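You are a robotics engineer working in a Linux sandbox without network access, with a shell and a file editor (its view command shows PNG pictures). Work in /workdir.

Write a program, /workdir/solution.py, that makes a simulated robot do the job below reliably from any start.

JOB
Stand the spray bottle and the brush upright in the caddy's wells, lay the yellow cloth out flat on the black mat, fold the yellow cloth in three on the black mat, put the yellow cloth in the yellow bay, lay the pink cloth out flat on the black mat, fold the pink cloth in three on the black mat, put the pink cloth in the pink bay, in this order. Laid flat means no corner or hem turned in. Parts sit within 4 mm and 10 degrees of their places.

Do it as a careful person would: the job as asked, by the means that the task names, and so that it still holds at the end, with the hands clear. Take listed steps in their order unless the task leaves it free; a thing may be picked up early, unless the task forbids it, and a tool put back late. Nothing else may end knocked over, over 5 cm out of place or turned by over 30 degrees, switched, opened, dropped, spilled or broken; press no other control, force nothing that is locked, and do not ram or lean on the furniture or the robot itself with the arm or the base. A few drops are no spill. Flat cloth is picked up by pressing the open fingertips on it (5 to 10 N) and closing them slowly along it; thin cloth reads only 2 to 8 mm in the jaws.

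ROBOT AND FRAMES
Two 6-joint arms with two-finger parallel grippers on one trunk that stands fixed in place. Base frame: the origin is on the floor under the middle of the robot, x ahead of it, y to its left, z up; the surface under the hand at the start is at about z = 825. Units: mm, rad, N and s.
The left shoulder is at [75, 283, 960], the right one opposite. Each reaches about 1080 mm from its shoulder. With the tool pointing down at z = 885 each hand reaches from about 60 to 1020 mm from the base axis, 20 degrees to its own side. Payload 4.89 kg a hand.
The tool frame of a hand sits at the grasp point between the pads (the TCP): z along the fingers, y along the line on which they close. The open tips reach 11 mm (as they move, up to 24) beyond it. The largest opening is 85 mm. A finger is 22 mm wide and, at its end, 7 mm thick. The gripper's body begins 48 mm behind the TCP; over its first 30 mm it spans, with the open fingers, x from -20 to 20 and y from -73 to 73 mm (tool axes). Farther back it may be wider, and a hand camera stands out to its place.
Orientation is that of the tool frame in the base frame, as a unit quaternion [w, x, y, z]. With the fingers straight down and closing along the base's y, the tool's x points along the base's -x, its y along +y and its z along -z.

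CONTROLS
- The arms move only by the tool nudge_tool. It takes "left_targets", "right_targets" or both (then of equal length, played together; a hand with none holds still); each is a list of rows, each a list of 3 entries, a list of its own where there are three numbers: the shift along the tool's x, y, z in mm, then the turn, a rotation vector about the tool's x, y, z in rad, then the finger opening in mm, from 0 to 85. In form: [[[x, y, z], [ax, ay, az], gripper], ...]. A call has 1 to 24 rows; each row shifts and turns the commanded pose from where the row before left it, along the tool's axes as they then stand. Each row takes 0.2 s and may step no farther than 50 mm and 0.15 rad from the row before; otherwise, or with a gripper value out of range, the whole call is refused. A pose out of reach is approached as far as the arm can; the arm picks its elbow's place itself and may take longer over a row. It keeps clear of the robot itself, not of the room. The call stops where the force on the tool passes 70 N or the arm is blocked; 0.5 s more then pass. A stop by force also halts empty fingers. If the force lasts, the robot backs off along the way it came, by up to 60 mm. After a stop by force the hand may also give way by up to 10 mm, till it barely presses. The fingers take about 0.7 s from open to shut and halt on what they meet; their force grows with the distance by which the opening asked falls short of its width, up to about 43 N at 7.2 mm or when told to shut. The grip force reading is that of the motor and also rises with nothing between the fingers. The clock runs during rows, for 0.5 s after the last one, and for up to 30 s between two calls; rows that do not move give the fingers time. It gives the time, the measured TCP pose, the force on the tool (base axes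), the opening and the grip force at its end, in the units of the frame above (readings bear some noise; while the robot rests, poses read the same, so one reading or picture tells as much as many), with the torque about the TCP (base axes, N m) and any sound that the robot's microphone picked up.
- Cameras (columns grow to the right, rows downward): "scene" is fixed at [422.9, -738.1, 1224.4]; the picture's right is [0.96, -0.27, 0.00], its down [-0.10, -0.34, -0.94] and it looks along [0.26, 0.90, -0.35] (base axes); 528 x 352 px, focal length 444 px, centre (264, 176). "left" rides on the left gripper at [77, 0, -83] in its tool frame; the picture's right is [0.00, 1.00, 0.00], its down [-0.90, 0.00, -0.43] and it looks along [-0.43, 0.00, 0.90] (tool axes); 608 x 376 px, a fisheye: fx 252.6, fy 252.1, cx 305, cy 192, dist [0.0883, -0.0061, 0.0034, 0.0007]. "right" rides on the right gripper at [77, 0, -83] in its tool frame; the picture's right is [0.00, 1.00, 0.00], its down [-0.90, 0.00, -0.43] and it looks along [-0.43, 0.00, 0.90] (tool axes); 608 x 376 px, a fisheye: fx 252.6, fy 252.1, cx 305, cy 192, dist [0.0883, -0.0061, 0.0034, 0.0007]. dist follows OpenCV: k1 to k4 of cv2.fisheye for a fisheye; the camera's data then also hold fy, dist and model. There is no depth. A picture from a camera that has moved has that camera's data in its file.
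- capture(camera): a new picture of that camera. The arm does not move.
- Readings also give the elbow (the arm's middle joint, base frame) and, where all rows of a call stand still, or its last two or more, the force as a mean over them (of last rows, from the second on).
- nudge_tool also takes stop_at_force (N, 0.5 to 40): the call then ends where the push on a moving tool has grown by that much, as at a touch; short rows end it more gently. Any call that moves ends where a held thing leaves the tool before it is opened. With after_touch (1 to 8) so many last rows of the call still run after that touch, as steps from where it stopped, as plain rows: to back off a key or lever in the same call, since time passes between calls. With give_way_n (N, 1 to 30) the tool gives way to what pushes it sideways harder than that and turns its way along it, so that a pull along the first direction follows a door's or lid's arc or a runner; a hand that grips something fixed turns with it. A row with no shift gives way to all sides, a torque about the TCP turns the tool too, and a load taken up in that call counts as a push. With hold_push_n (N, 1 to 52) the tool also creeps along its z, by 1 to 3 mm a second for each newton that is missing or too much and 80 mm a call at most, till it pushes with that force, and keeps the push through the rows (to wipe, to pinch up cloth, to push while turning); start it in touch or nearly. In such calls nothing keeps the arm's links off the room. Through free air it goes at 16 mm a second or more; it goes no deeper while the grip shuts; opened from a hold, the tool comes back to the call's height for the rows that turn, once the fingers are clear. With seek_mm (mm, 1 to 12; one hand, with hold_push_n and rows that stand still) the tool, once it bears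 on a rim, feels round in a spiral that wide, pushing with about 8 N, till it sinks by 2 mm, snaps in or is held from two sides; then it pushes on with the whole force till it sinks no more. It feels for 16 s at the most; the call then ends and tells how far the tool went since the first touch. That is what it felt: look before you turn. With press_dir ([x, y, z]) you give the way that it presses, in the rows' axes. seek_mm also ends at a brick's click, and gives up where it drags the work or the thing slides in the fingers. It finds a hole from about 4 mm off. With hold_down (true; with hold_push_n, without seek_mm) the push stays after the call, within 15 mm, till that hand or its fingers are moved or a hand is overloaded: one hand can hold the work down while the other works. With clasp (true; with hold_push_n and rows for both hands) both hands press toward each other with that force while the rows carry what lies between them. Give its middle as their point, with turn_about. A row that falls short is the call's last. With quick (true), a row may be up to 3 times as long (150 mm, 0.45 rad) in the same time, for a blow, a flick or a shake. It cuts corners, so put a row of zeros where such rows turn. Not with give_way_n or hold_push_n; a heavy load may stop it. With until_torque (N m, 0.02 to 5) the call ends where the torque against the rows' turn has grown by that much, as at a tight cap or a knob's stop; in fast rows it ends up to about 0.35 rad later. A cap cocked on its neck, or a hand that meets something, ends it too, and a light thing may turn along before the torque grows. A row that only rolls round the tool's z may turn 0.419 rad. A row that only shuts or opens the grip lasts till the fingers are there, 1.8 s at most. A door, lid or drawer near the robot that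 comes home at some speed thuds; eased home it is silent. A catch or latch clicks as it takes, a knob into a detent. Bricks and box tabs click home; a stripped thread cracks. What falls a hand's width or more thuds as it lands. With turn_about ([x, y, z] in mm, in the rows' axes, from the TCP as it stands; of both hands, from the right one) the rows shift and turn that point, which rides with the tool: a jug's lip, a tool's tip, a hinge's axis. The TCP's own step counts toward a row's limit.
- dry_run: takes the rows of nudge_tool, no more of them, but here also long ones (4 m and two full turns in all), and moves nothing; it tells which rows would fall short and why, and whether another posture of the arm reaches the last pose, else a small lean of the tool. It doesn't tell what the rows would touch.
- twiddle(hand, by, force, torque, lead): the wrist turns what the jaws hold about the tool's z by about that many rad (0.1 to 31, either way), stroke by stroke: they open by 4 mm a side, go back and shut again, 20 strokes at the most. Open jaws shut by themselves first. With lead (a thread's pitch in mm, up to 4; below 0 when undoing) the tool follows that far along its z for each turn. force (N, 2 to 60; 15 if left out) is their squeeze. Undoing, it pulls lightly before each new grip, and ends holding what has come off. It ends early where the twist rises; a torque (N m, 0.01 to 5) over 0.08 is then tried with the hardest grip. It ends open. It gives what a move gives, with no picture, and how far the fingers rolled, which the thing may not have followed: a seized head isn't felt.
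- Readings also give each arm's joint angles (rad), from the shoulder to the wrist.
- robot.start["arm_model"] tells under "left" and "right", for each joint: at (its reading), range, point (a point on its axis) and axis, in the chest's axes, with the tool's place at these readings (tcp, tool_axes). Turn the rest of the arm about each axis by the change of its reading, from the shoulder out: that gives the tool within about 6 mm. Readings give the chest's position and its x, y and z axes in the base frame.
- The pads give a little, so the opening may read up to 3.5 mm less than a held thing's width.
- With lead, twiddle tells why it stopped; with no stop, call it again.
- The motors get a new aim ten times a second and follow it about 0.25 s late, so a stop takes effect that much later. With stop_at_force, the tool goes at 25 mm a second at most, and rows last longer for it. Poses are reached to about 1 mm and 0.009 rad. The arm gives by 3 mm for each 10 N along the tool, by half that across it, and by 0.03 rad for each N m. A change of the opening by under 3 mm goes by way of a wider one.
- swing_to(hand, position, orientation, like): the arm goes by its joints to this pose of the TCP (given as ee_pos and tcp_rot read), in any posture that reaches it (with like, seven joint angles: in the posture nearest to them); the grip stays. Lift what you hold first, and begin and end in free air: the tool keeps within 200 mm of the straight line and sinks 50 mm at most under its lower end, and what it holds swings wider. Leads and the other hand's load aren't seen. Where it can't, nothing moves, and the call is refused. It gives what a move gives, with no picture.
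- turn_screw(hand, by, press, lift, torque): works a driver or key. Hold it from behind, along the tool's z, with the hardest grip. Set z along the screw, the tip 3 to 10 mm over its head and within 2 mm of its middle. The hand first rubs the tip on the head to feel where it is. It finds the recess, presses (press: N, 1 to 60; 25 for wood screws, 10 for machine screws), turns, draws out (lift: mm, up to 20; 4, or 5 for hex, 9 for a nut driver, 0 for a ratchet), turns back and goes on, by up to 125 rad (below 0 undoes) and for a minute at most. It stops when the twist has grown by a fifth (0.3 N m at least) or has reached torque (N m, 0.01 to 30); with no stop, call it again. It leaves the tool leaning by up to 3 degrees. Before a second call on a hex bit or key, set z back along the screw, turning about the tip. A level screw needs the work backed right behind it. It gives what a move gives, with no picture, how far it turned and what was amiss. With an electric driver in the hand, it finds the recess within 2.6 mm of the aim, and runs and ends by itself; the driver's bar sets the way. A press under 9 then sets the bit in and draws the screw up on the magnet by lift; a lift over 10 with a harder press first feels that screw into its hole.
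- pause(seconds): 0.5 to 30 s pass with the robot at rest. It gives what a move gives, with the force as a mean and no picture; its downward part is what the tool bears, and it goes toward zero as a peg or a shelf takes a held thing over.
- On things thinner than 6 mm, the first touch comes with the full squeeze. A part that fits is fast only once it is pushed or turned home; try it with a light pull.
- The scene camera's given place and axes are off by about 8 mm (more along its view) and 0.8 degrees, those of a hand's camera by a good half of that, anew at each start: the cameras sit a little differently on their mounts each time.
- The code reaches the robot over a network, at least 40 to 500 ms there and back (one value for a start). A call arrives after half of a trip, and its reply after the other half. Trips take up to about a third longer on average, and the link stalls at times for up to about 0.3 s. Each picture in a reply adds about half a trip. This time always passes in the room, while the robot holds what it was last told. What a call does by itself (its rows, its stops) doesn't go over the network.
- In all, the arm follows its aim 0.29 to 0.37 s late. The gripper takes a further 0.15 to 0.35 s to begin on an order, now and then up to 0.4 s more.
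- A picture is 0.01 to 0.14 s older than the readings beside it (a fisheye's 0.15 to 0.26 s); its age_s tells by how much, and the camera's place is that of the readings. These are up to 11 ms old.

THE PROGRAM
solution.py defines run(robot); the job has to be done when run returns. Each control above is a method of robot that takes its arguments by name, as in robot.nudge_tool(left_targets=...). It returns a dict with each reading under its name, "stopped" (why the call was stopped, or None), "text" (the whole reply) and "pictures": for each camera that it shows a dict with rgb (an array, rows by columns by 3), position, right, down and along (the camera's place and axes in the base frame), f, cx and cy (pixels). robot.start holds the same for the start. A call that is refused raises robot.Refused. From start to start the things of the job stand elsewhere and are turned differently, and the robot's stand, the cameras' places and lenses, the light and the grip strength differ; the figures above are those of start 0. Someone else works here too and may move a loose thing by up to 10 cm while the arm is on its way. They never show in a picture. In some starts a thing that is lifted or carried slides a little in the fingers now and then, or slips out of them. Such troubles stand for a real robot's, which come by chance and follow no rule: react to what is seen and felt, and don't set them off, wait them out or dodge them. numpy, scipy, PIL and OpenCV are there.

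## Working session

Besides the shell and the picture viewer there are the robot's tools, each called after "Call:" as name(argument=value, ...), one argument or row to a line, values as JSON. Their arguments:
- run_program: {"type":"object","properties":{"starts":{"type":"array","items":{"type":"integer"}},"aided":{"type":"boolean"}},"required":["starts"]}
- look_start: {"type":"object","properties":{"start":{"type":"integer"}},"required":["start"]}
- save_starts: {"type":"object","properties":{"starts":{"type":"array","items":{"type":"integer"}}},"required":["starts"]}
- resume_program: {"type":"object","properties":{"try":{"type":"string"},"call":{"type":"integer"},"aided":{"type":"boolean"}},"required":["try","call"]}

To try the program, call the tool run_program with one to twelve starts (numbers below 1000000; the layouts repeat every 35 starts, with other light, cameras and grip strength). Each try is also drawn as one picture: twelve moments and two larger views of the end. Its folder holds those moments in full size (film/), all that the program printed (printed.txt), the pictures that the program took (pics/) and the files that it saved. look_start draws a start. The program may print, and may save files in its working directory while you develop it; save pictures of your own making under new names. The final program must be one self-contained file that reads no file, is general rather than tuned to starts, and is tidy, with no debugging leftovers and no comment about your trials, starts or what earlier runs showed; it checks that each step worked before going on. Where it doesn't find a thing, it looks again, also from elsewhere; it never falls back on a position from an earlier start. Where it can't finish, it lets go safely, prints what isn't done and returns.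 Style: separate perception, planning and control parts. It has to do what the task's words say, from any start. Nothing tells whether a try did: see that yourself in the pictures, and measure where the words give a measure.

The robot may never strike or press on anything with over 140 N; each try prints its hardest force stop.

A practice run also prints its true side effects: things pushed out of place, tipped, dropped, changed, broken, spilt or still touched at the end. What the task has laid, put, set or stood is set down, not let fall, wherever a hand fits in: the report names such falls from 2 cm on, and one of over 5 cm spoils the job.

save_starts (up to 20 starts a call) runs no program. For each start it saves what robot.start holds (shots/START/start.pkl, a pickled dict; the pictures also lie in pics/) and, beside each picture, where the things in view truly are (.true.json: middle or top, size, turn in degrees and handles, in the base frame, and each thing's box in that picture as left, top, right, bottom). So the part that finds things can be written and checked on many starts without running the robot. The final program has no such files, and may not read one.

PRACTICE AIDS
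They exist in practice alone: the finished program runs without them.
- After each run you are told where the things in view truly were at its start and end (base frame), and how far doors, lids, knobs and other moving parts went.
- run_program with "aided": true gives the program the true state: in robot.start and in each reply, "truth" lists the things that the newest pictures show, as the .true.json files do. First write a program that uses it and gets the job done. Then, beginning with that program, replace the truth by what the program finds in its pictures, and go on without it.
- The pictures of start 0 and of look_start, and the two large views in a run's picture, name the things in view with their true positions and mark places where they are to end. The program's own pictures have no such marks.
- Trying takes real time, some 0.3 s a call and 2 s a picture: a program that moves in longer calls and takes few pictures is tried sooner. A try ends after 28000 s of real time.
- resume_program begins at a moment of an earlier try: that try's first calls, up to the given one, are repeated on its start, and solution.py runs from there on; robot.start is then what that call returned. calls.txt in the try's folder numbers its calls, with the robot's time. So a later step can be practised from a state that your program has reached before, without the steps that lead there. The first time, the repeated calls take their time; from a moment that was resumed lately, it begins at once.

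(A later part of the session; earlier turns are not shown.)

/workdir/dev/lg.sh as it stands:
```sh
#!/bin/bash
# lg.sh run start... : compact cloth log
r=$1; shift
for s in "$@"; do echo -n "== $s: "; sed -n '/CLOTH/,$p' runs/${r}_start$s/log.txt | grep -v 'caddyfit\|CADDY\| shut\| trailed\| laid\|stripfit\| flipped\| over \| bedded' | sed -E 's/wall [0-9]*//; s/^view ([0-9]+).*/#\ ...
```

View /tmp/a.png

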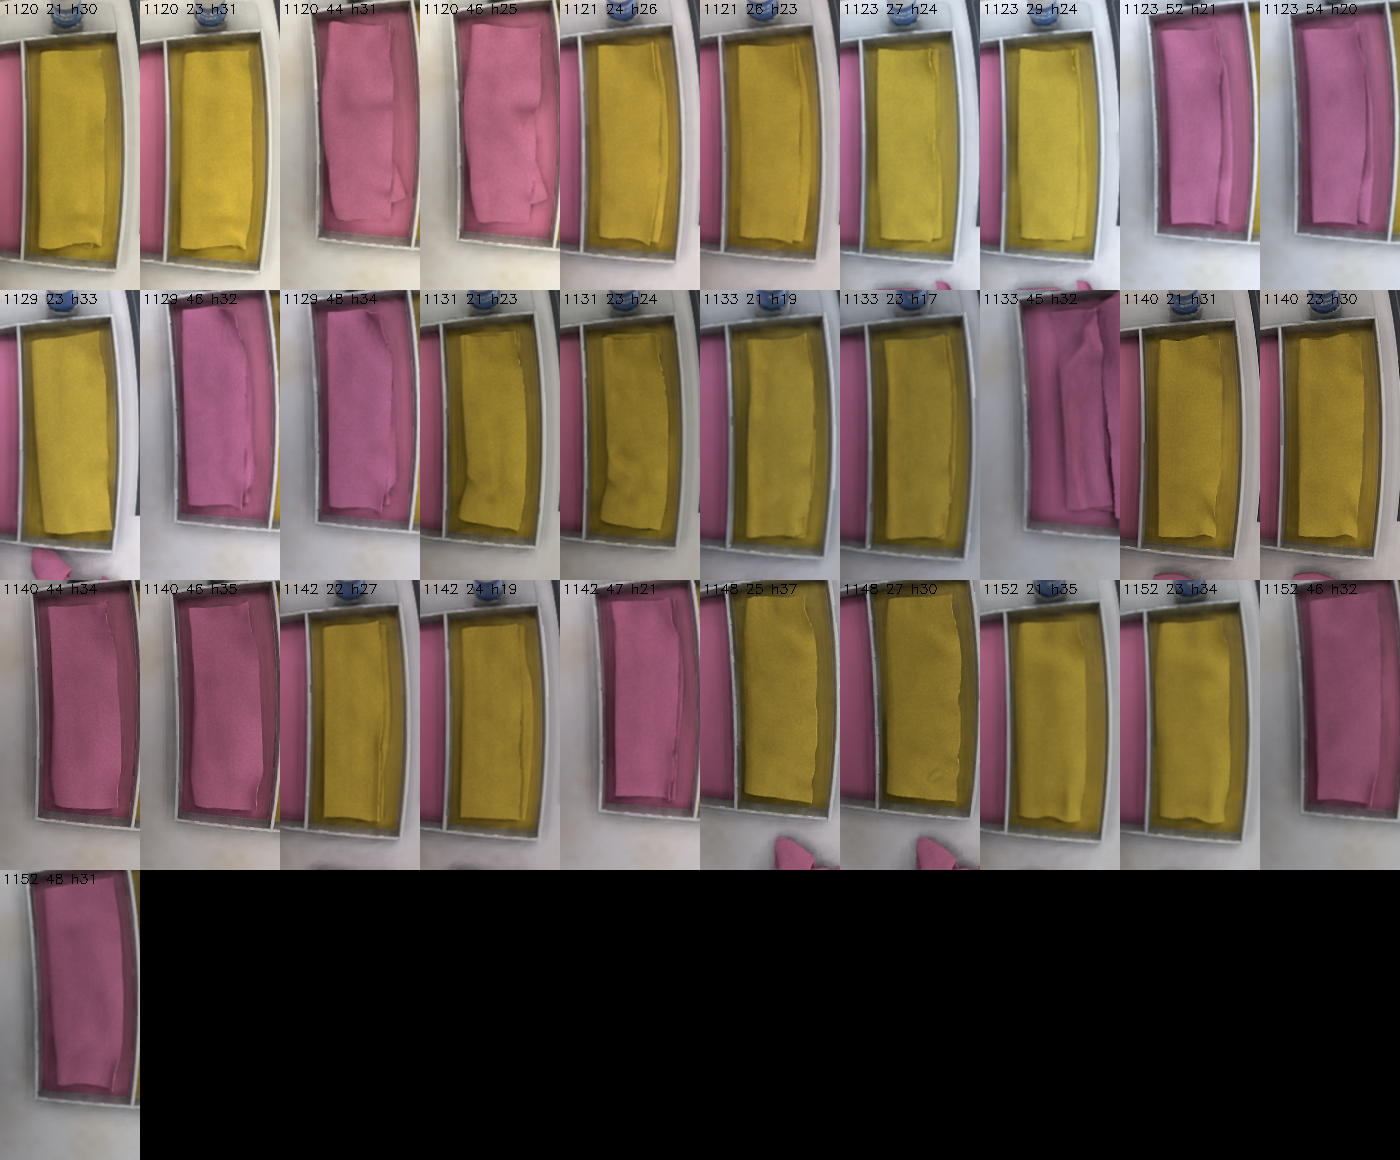

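```bash
cd /workdir && grep -H 'INBAY' runs/019_start*/log.txt | grep -v 'TRUE \[-[23][0-9][0-9]' | sed 's/runs.019_start//; s/.log.txt//; s/INBAY.*TRUE//' ; ls runs/019_start1140/film; python3 - <<'E'
import cv2,numpy as np,glob
ims=[]
for s in (1120,1129,1140,1152,1148,1142):
    f=sorted(glob.glob(f'runs/019_start{s}/film/*'))
    im=cv2.imread([x for x in f if 'png' in x or 'jpg' in x][-1]); 
    h,w=im.shape[:2]; im=im[int(h*.48):int(h*.92),int(w*.36):int(w*.88)]
    ims.append(cv2.resize(im,(620,350),interpolation=cv2.INTER_CUBIC))
cv2.imwrite('/tmp/a.png',np.vstack([np.hstack(ims[k:k+2]) for k in range(0,6,2)]))
E
```

```text
1120: [ 5.4 -2.2  8. ] top 30 -36,-117,30 37,-125,1 40,121,14 -37,112,27
1120: [ 3.7 -0.5  6. ] top 31 -41,-114,31 37,-124,1 42,122,11 -38,116,23
1120: [ 8.1 -8.9  8. ] top 31 -35,-120,20 37,-126,1 39,117,3 -32,114,2
1120: [ 6.  -6.3  7. ] top 25 -43,-114,19 37,-126,3 39,117,1 -28,119,1
1121: [-1.2 -2.2  5. ] top 26 -40,-124,1 37,-127,12 40,121,4 -35,117,25
1121: [-1.7 -1.4  4. ] top 23 -40,-124,1 37,-127,12 40,121,2 -39,117,20
1123: [ 1.  -3.5  5. ] top 24 -39,-121,10 38,-127,16 38,120,3 -42,115,1
1123: [ 0.4 -2.5  4. ] top 24 -39,-121,11 36,-127,17 39,121,1 -46,116,1
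1123: [7.  1.1 6. ] top 21 -21,-124,15 45,-120,15 39,126,16 -33,119,5
1123: [4.9 0.7 6. ] top 20 -22,-124,14 44,-120,16 38,125,17 -34,119,5
1129: [0.4 1.9 9. ] top 33 -38,-119,33 48,-120,10 29,126,10 -53,110,32
1129: [ 6.4 -3.2  7. ] top 32 -15,-122,6 41,-126,17 46,121,8 -23,120,17
1129: [ 5.3 -1.8  6. ] top 34 -16,-122,6 37,-124,20 46,121,8 -22,122,18
1131: [ 0.7 -3.8  7. ] top 23 -40,-122,3 37,-124,1 43,113,3 -35,123,19
1131: [-0.2 -4.4  5. ] top 24 -39,-122,3 37,-125,7 42,113,3 -37,123,10
1133: [-2.9  1.6  6. ] top 19 -42,-121,1 34,-120,1 35,125,1 -38,124,1
1133: [-1.9  0.8  5. ] top 17 -42,-121,1 38,-119,16 36,125,1 -37,123,1
1133: [-38.2 -10.1  11. ] top 32 -75,-136,19 20,-125,4 10,116,3 -103,109,8
1140: [ 4.2 -3.1  6. ] top 31 -25,-125,17 31,-131,1 36,122,16 -32,116,26
1140: [ 3.2 -2.9  6. ] top 30 -38,-115,30 31,-130,1 36,123,17 -34,117,26
1140: [4.2 0.5 8. ] top 34 -29,-120,21 39,-122,17 38,125,1 -39,110,34
1140: [2.7 0.4 6. ] top 35 -31,-120,21 38,-122,17 39,124,1 -38,111,35
1142: [-2.8 -0.5  6. ] top 27 -43,-121,2 39,-125,4 36,123,12 -39,122,3
1142: [-2.8 -0.2  4. ] top 19 -43,-121,2 39,-125,4 39,123,8 -44,124,1
1142: [ 0.6 -1.6  5. ] top 21 -40,-121,11 35,-125,15 40,121,12 -34,120,15
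1148: [ 5.1 -1.7  8. ] top 37 -30,-112,37 36,-125,3 49,120,11 -37,121,24
1148: [ 4.1 -0.5  7. ] top 30 -36,-114,30 37,-124,2 48,120,12 -40,122,17
1152: [ 7.9 -1.   7. ] top 35 -29,-113,35 43,-125,1 45,123,3 -32,116,23
1152: [ 6.  -0.8  7. ] top 34 -32,-115,34 44,-126,4 45,122,4 -36,116,21
1152: [13.3  1.2  6. ] top 32 -38,-114,27 43,-123,2 55,122,14 -16,121,9
1152: [0.5 0.5 6. ] top 31 -43,-122,21 44,-120,6 34,123,1 -35,119,31
00_0s.png
01_28s.png
02_59s.png
03_83s.png
04_115s.png
05_150s.png
06_200s.png
07_253s.png
08_321s.png
09_397s.png
10_497s.png
11_608s.png
```

View /tmp/a.png

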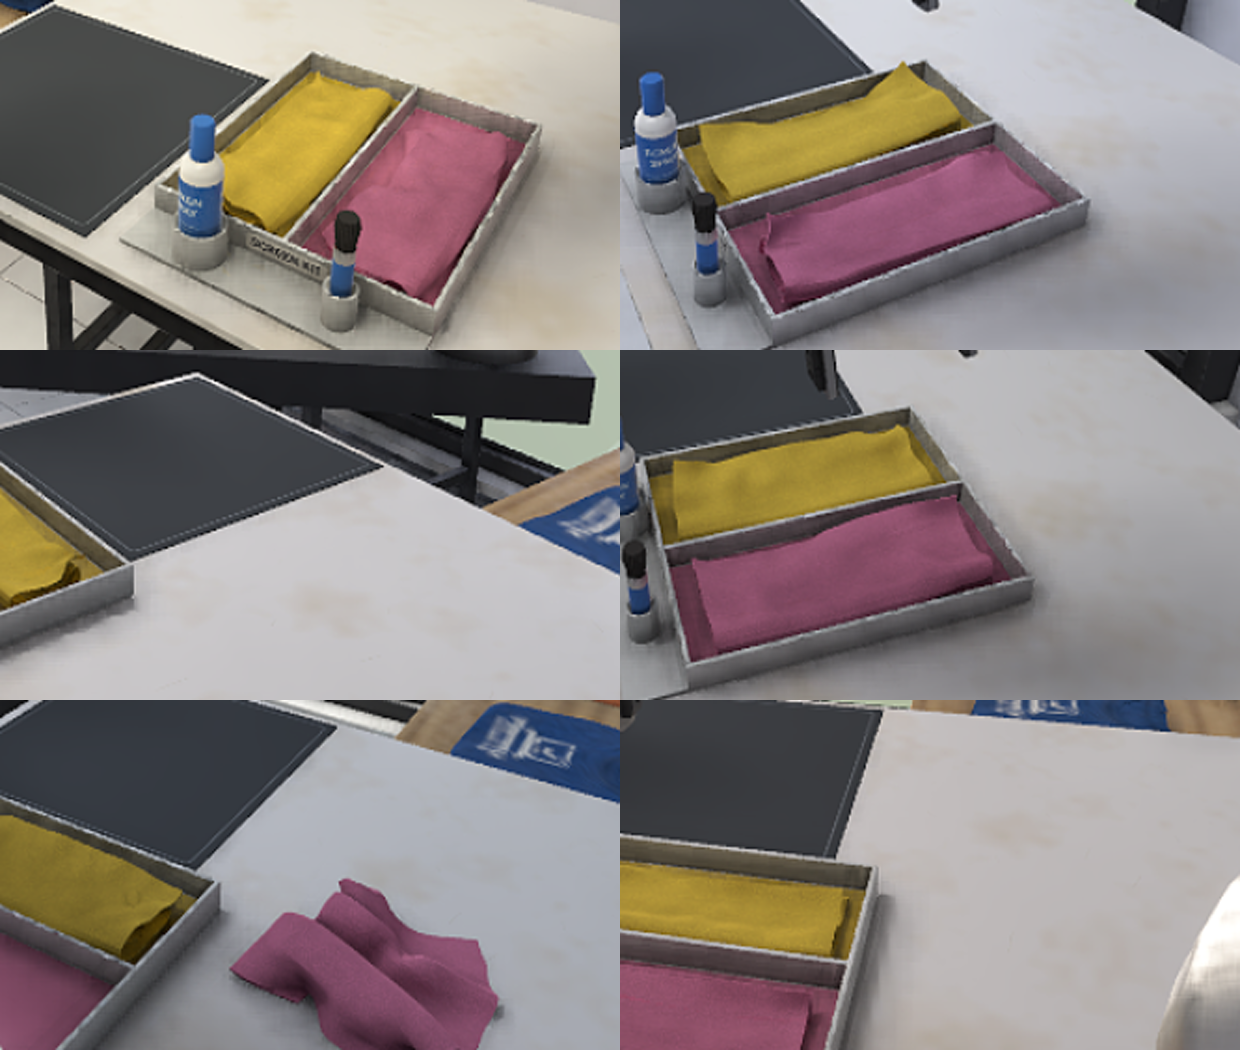

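```bash
cd /workdir && cat > dev/sn.py <<'E'
import sys,cv2,glob,re,numpy as np
# sn.py run scale cols start:from-to ...
run,sc,cols=sys.argv[1],float(sys.argv[2]),int(sys.argv[3]); ims=[]
for a in sys.argv[4:]:
    s,r=a.split(':'); lo,hi=map(int,r.split('-'))
    for f in sorted(glob.glob(f'runs/{run}_start{s}/s[0-9]*.jpg'),key=lambda f:int(re.findall(r'/s(\d+)_',f)[0])):
        if lo<=int(re.findall(r'/s(\d+)_',f)[0])<=hi:
            im=cv2.resize(cv2.imread(f),None,fx=sc,fy=sc,interpolation=cv2.INTER_AREA); cv2.putText(im,s+f.split('/')[-1][:-4],(2,11),0,0.4,(0,255,0),1); ims.append(im)
while len(ims)%cols: ims.append(0*ims[0])
cv2.imwrite('/tmp/a.png',np.vstack([np.hstack(ims[k:k+cols]) for k in range(0,len(ims),cols)]))
E
ls runs/019_start{1133,1120,1131}/s*scoop*; python3 dev/sn.py 019 0.62 8 1133:37-44 1120:36-43 1131:37-50; grep -A5 '^STRIP' runs/019_start1120/log.txt | tail -6
```

```text
runs/019_start1120/s13_l_scoop.jpg
runs/019_start1120/s14_r_scoop.jpg
runs/019_start1120/s36_l_scoop.jpg
runs/019_start1120/s37_r_scoop.jpg
runs/019_start1131/s13_l_scoop.jpg
runs/019_start1131/s14_r_scoop.jpg
runs/019_start1131/s38_l_scoop.jpg
runs/019_start1131/s39_r_scoop.jpg
runs/019_start1131/s42_l_scoop.jpg
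runs/019_start1131/s43_r_scoop.jpg
runs/019_start1131/s46_l_scoop.jpg
runs/019_start1131/s47_r_scoop.jpg
runs/019_start1133/s13_l_scoop.jpg
runs/019_start1133/s14_r_scoop.jpg
runs/019_start1133/s37_l_scoop.jpg
runs/019_start1133/s38_r_scoop.jpg
STRIP
 shut t 604.2 l w12.0 r w12.9 wall 2061
 pinched t 605.5 l w12.0 r w12.4 wall 2071
 over t 610.6 l w11.7 r w12.4 wall 2105
 bedded t 616.2 l w11.9 r w12.4 wall 2138
   caddyfit grow -0.32 {'p-10': (0.1, 53), 'p0-1': (-1.3, 17), 'p01': (-0.4, 20), 'p10': (-1.5, 49), 'y0-1': (-1.8, 2), 'y01': (0.0, 3), 'y10': (0.3, 53)}
```

View /tmp/a.png

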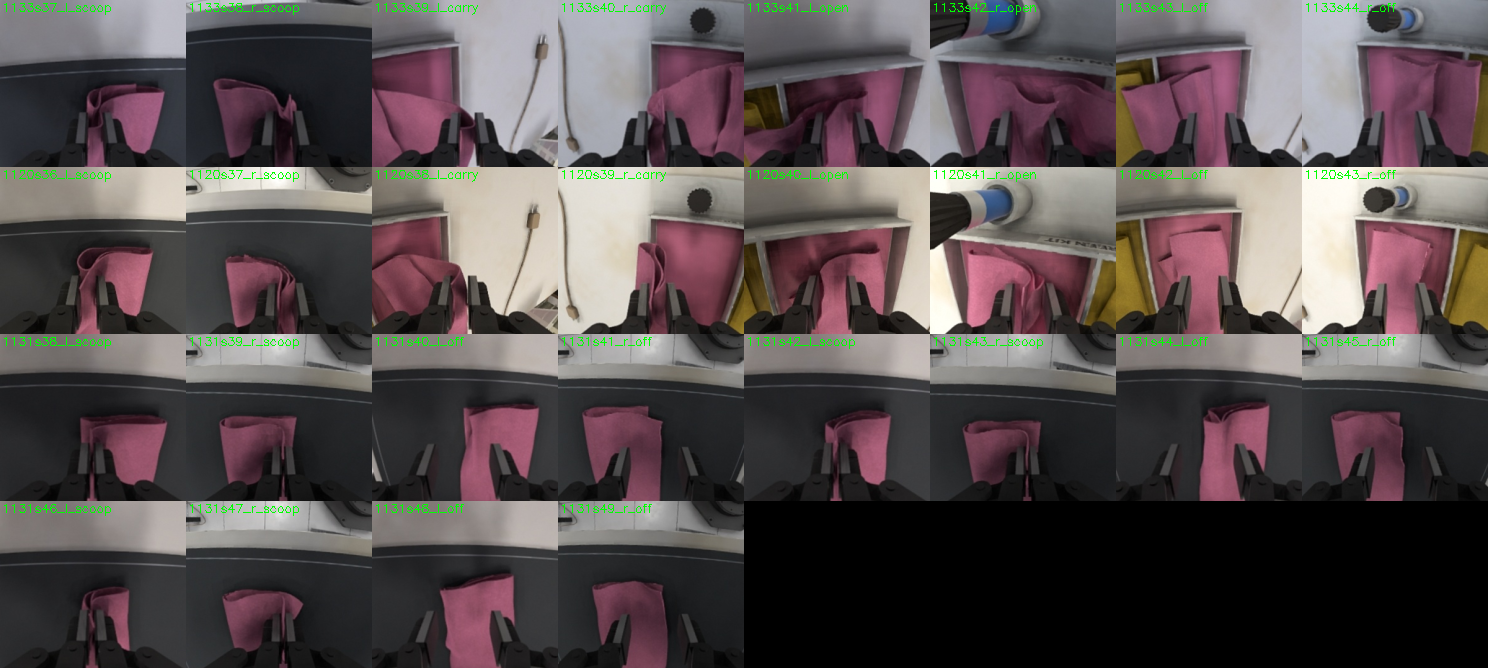

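```bash
cd /workdir && for s in 1120 1121 1123 1129 1131 1133 1140 1142 1148 1152; do grep -A4 '^STRIP' runs/019_start$s/log.txt | grep 'shut\|pinched\|over' | sed -E 's/ t [0-9.]+//; s/wall.*//' | tr '\n' ' ' | sed "s/ shut/\n$s shut/g"; done; python3 - <<'E'
import cv2,glob,re,numpy as np
ims=[]
for s in (1120,1121,1123,1129,1131,1133,1140,1142,1148,1152):
    fs=sorted(glob.glob(f'/workdir/runs/019_start{s}/s[0-9]*.jpg'),key=lambda f:int(re.findall(r'/s(\d+)_',f)[0]))
    for k,f in enumerate(fs):
        if 'l_carry' in f:
            for g in (fs[k-2],fs[k-1],fs[k],fs[k+1]):
                im=cv2.resize(cv2.imread(g)[90:,40:260],None,fx=.8,fy=.8,interpolation=cv2.INTER_AREA); cv2.putText(im,str(s)+g.split('/')[-1][:-4],(2,11),0,0.4,(0,255,0),1); ims.append(im)
while len(ims)%8: ims.append(0*ims[0])
cv2.imwrite('/tmp/a.png',np.vstack([np.hstack(ims[k:k+8]) for k in range(0,len(ims),8)]))
E
```

```text
1120 shut l w3.7 r w6.5   pinched l w3.2 r w3.3   over l w3.2 r w3.3  
1120 shut l w12.0 r w12.9   pinched l w12.0 r w12.4   over l w11.7 r w12.4  
1121 shut l w4.0 r w5.2   pinched l w3.7 r w5.2   over l w3.7 r w5.2  
1123 shut l w9.4 r w6.2   pinched l w9.4 r w4.4   over l w9.1 r w4.4  
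1123 shut l w5.4 r w3.7   pinched l w4.3 r w3.2   over l w4.2 r w3.2  
1129 shut l w5.9 r w2.6   pinched l w3.6 r w2.4   over l w2.8 r w2.4  
1129 shut l w7.6 r w5.6   pinched l w5.9 r w3.1   over l w5.6 r w3.1  
1131 shut l w3.1 r w3.4   pinched l w2.7 r w3.0   over l w2.7 r w3.0  
1131 shut l w3.6 r w5.8   pinched l w2.3 r w2.0  
1131 shut l w3.6 r w2.5   pinched l w3.6 r w2.1  
1131 shut l w4.1 r w4.8   pinched l w4.1 r w1.9  
1133 shut l w7.4 r w12.9   pinched l w7.4 r w12.3   over l w7.4 r w12.1  
1133 shut l w11.6 r w11.6   pinched l w11.3 r w11.6   over l w11.7 r w11.6  
1140 shut l w4.0 r w4.7   pinched l w3.8 r w3.6   over l w3.8 r w3.6  
1140 shut l w6.2 r w4.2   pinched l w3.8 r w4.2   over l w3.8 r w4.2  
1142 shut l w6.8 r w11.2   pinched l w6.8 r w11.2   over l w6.8 r w11.2  
1142 shut l w7.3 r w6.5   pinched l w3.1 r w4.1   over l w3.1 r w4.1  
1148 shut l w4.7 r w3.6   pinched l w2.6 r w3.6   over l w2.6 r w3.6  
1152 shut l w7.3 r w6.9   pinched l w6.8 r w6.2   over l w6.8 r w6.2  
1152 shut l w6.4 r w5.9   pinched l w4.1 r w2.7   over l w4.1 r w2.7  
```

View /tmp/a.png

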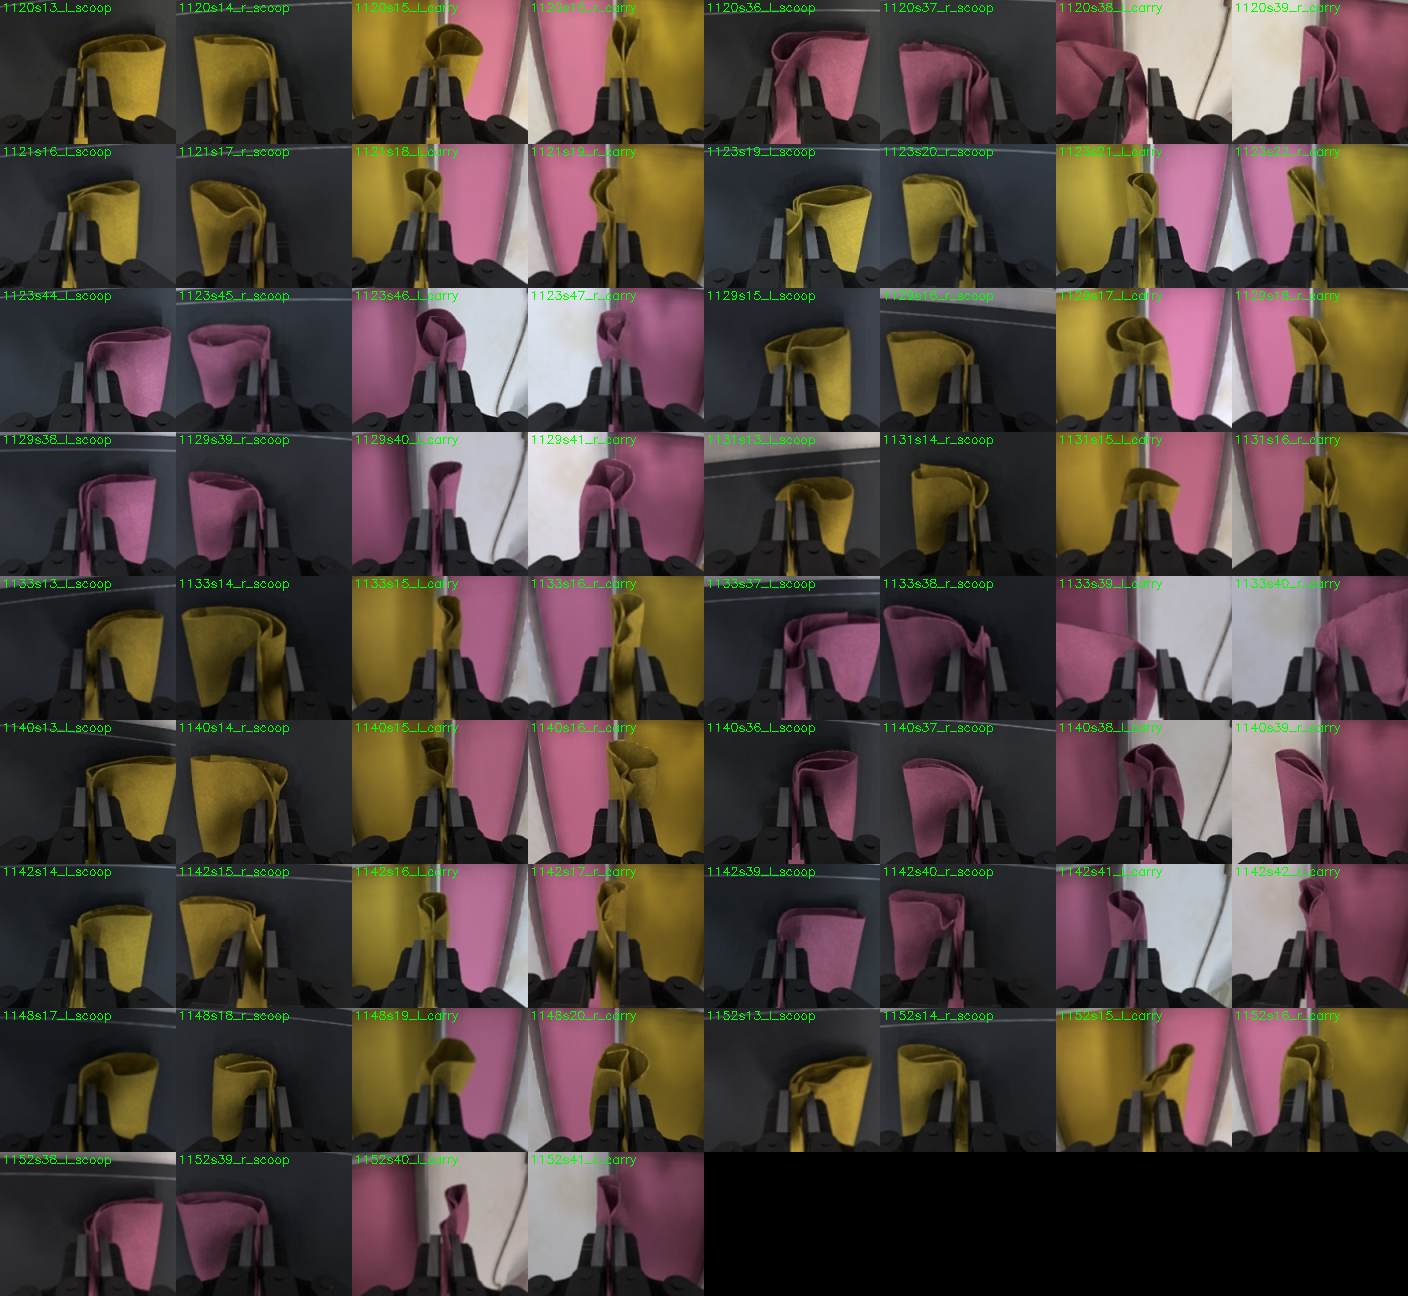

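```bash
cd /workdir && for s in 1121 1123 1148 1152; do W=44 dev/lg.sh 019 $s | sed 's/FLAT.*CLOTH/ || CLOTH/; s/FLAT.*//' | cut -c1-2200; done; W=44 dev/lg.sh 018 1114 | cut -c1-1500
```

```text
== 1121: CLOTH yellow 0.7;#5;ONE 0.62 0.0;p 2.4 ;#6;DIAG 0.77 d 238 [-1 -0] QQ 0.0;p 2.6 ;T248;#7;#8;DIAG 0.88 d 210 [-1 -0] QQ 0.0;p 2.5 ;T247;#9;SECOND 0.91 d 183 [0 1] PP 0.0;p 2.1 ;T184;#10;B[5 4 -3 11][26 88 86 92] m17.4 c288 .886 TR;SL;#11;B[9 0 5 3][10 96 93 80] m13.4 c0 .957 TRUE [;UNROLL -1 -1 False;#12;B[14 0 4 2][54 96 92 85] m12.8 c0 .943 TRUE ;SL;#13;B[3 4 0 7][47 97 98 87] m11.8 c0 .977 TRUE [;SL;#14;B[2 3 3 9][48 96 97 96] m13.1 c0 .974 TRUE [;SL;#15;B[3 1 2 4][45 95 97 96] m11.0 c0 .995 TRUE [;SL;#16;B[2 2 3 9][52 96 97 94] m13.0 c3 .977 TRUE [;HEM 0.97 [84 -108] 0.96] [1 0] PP; !! SHORT stopped in row 10 right hand: the ;stopped in row 10 right hand: the held thing;p 2.2 1.8 ;T208;#17;B[3 5 2 5][70 91 60 97] m8.1 c1557 .898 TRUE;SL;#18;B[4 1 2 2][58 93 90 95] m2.7 c0 1.007 TRUE [;
== 1123: CLOTH yellow 0.7;#5;ONE 0.62 0.0;p 2.6 ;#6;DIAG 0.7 d 231 [-1 -0] QQ 0.0;p 2.7 ;T249;#7;SECOND 0.95 d 189 [0 1] PP 0.0;p 2.5 ;T200;#8;HEM 0.94 [74 -92] 0.98] [-0 -1] PP;p 2.3 2.0 ;T209; !! SHORT stopped in row 3 right hand: the h;stopped in row 3 right hand: the held thing ;#9;#10;ONE 0.93 0.0;p 2.3 ;#11;DIAG 0.83 d 269 [-1 -0] QQ 0.0;p 3.0 ;T250;#12;#13;DIAG 0.83 d 247 [-1 -0] QQ 0.0;p 2.9 ;T249;#14;SECOND 0.9 d 197 [0 1] PP 0.0;p 2.5 ;T202;#15;B[2 3 4 7][95 97 75 98] m8.2 c51 .961 TRUE [;SL;#16;B[3 2 2 2][91 97 88 97] m4.4 c0 .998 TRUE [-; || CLOTH pink 2.0;#21;#22;ONE 0.9 0.0;p 3.1 ;#23;DIAG 0.96 d 240 [-1 -0] QQ 0.0;p 1.9 ;T249;#24;SECOND 0.98 d 207 [1 0] PP 0.0;p 2.4 ;T208;#25;B[4 7 -2 2][88 10 94 91] m15.5 c270 .922 TRU;SL;#26;B[6 0 0 0][78 28 93 94] m14.0 c53 .930 TRUE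 ;UNROLL 1 -1 False;#27;B[6 7 0 0][77 77 91 95] m13.5 c80 .923 TRUE ;SL;#28;B[3 7 -3 2][84 74 86 96] m9.4 c0 .964 TRUE [;SL;#29;B[4 5 -1 1][82 82 86 95] m9.1 c6 .957 TRUE [;SL;#30;B[5 0 -1 -2][83 67 91 92] m9.0 c1 .954 TRUE ;SL;#31;B[4 2 -1 -2][84 77 84 90] m8.4 c41 .947 TRUE;HEM 0.9 [97 102] 0.84] [0 1] PP;p 2.4 1.8 ;T209;#32;B[6 1 3 6][77 83 97 89] m7.4 c313 .933 TRUE ;SL;#33;B[4 1 0 5][83 84 97 70] m3.5 c0 1.001 TRUE [;
== 1148: CLOTH yellow 0.7;#5;ONE 0.61 0.0;p 2.4 ;#6;SECOND 0.84 d 166 [-0 -1] QP 14.0;p 1.8 ;T159;#7;ONE 0.92 0.0;p 2.0 ;#8;DIAG 0.78 d 247 [-1 -0] QQ 0.0;p 3.1 ;T247;#9;SECOND 0.95 d 197 [0 1] PP 0.0;p 2.4 ;T199;#10;#11;B[1 5 -1 21][93 97 65 30] m20.5 c744 .895 TR;SL;#12;B[6 -5 5 6][89 93 83 59] m5.2 c4 .926 TRUE [;SL;#13;B[4 -4 5 10][96 93 77 39] m7.2 c20 .937 TRUE;SL;#14;B[1 0 0 14][94 93 89 39] m10.2 c14 .975 TRUE;SL;#15;B[2 -1 0 15][93 94 87 30] m11.0 c23 .976 TRU;SL;#16;B[4 -4 3 7][96 94 88 39] m5.8 c2 .942 TRUE [;SL;#17;B[3 -4 4 10][98 93 86 27] m7.6 c7 .942 TRUE ;HEM 0.86 [92 -84] 0.93] [1 0] PP;p 1.8 2.9 ;T207;#18;#19;B[2 -4 17 2][97 94 0 92] m19.3 c402 .930 TRU;SL;#20;#21;B[4 -1 7 2][95 94 17 95] m12.7 c322 .962 TRU;UNROLL 1 1 True;#22;B[-2 4 -4 3][73 94 42 86] m5.6 c0 .975 TRUE ;
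== 1152: CLOTH yellow 0.7;#11;ONE 0.64 0.0;p 3.2 ;#12;DIAG 0.74 d 227 [-1 -0] QQ 0.0;p 2.9 ;T251;#13;SECOND 0.96 d 180 [0 1] PP 0.0;p 2.7 ;T185;#14;B[1 0 -1 -1][97 96 8 40] m19.4 c378 .870 TRU;SL;#15;B[4 -1 -4 -3][96 97 23 48] m16.0 c0 .936 TRU;UNROLL 1 1 False;#16;B[4 -1 -4 -3][96 97 41 53] m15.3 c49 .936 TR;SL;#17;B[2 1 1 4][97 96 70 69] m6.4 c0 .989 TRUE [-;SL;#18;B[2 0 3 0][96 96 66 96] m4.1 c0 1.001 TRUE [; || CLOTH pink 2.0;#27;#28;ONE 0.84 8.0;p 2.8 ;#29;#30;DIAG 0.79 d 219 [-1 -0] QQ 0.0;p 3.0 ;T238;#31;SECOND 0.95 d 153 [0 1] PP 14.0;p 2.1 ;T163; !! GAP 7 t 590.1; !! GAP 10 t 595.1; !! GAP 10 t 596.5; !! GAP 9 t 598.4; !! GAP 9 t 601.9; !! GAP 9 t 603.0;#32;HEM 0.96 [-121 -92] 0.98] [-0 -1] PP;p 2.4 3.1 ;T209;#33;B[11 -5 3 5][75 75 88 48] m10.8 c309 .962 TR;SL;#34;B[2 -2 2 5][93 78 95 47] m4.8 c0 .995 TRUE [;
== 1114: CLOTH yellow 0.8;#5;ONE 0.63 0.0;p 2.5 ;#6;#7;DIAG 0.82 d 229 [-1 -0] QQ 0.0;p 2.2 ;T247;#8;#9;#10;ONE 0.69 0.0;p 3.1 ;#11;#12;#13;#14;ONE 0.36 0.0;p 3.3 ;#15;ONE 0.36 0.0;p 2.5 ;#16;ONE 0.44 0.0;p 2.3 ;#17;FAILED time;end t 425.6 ;
```

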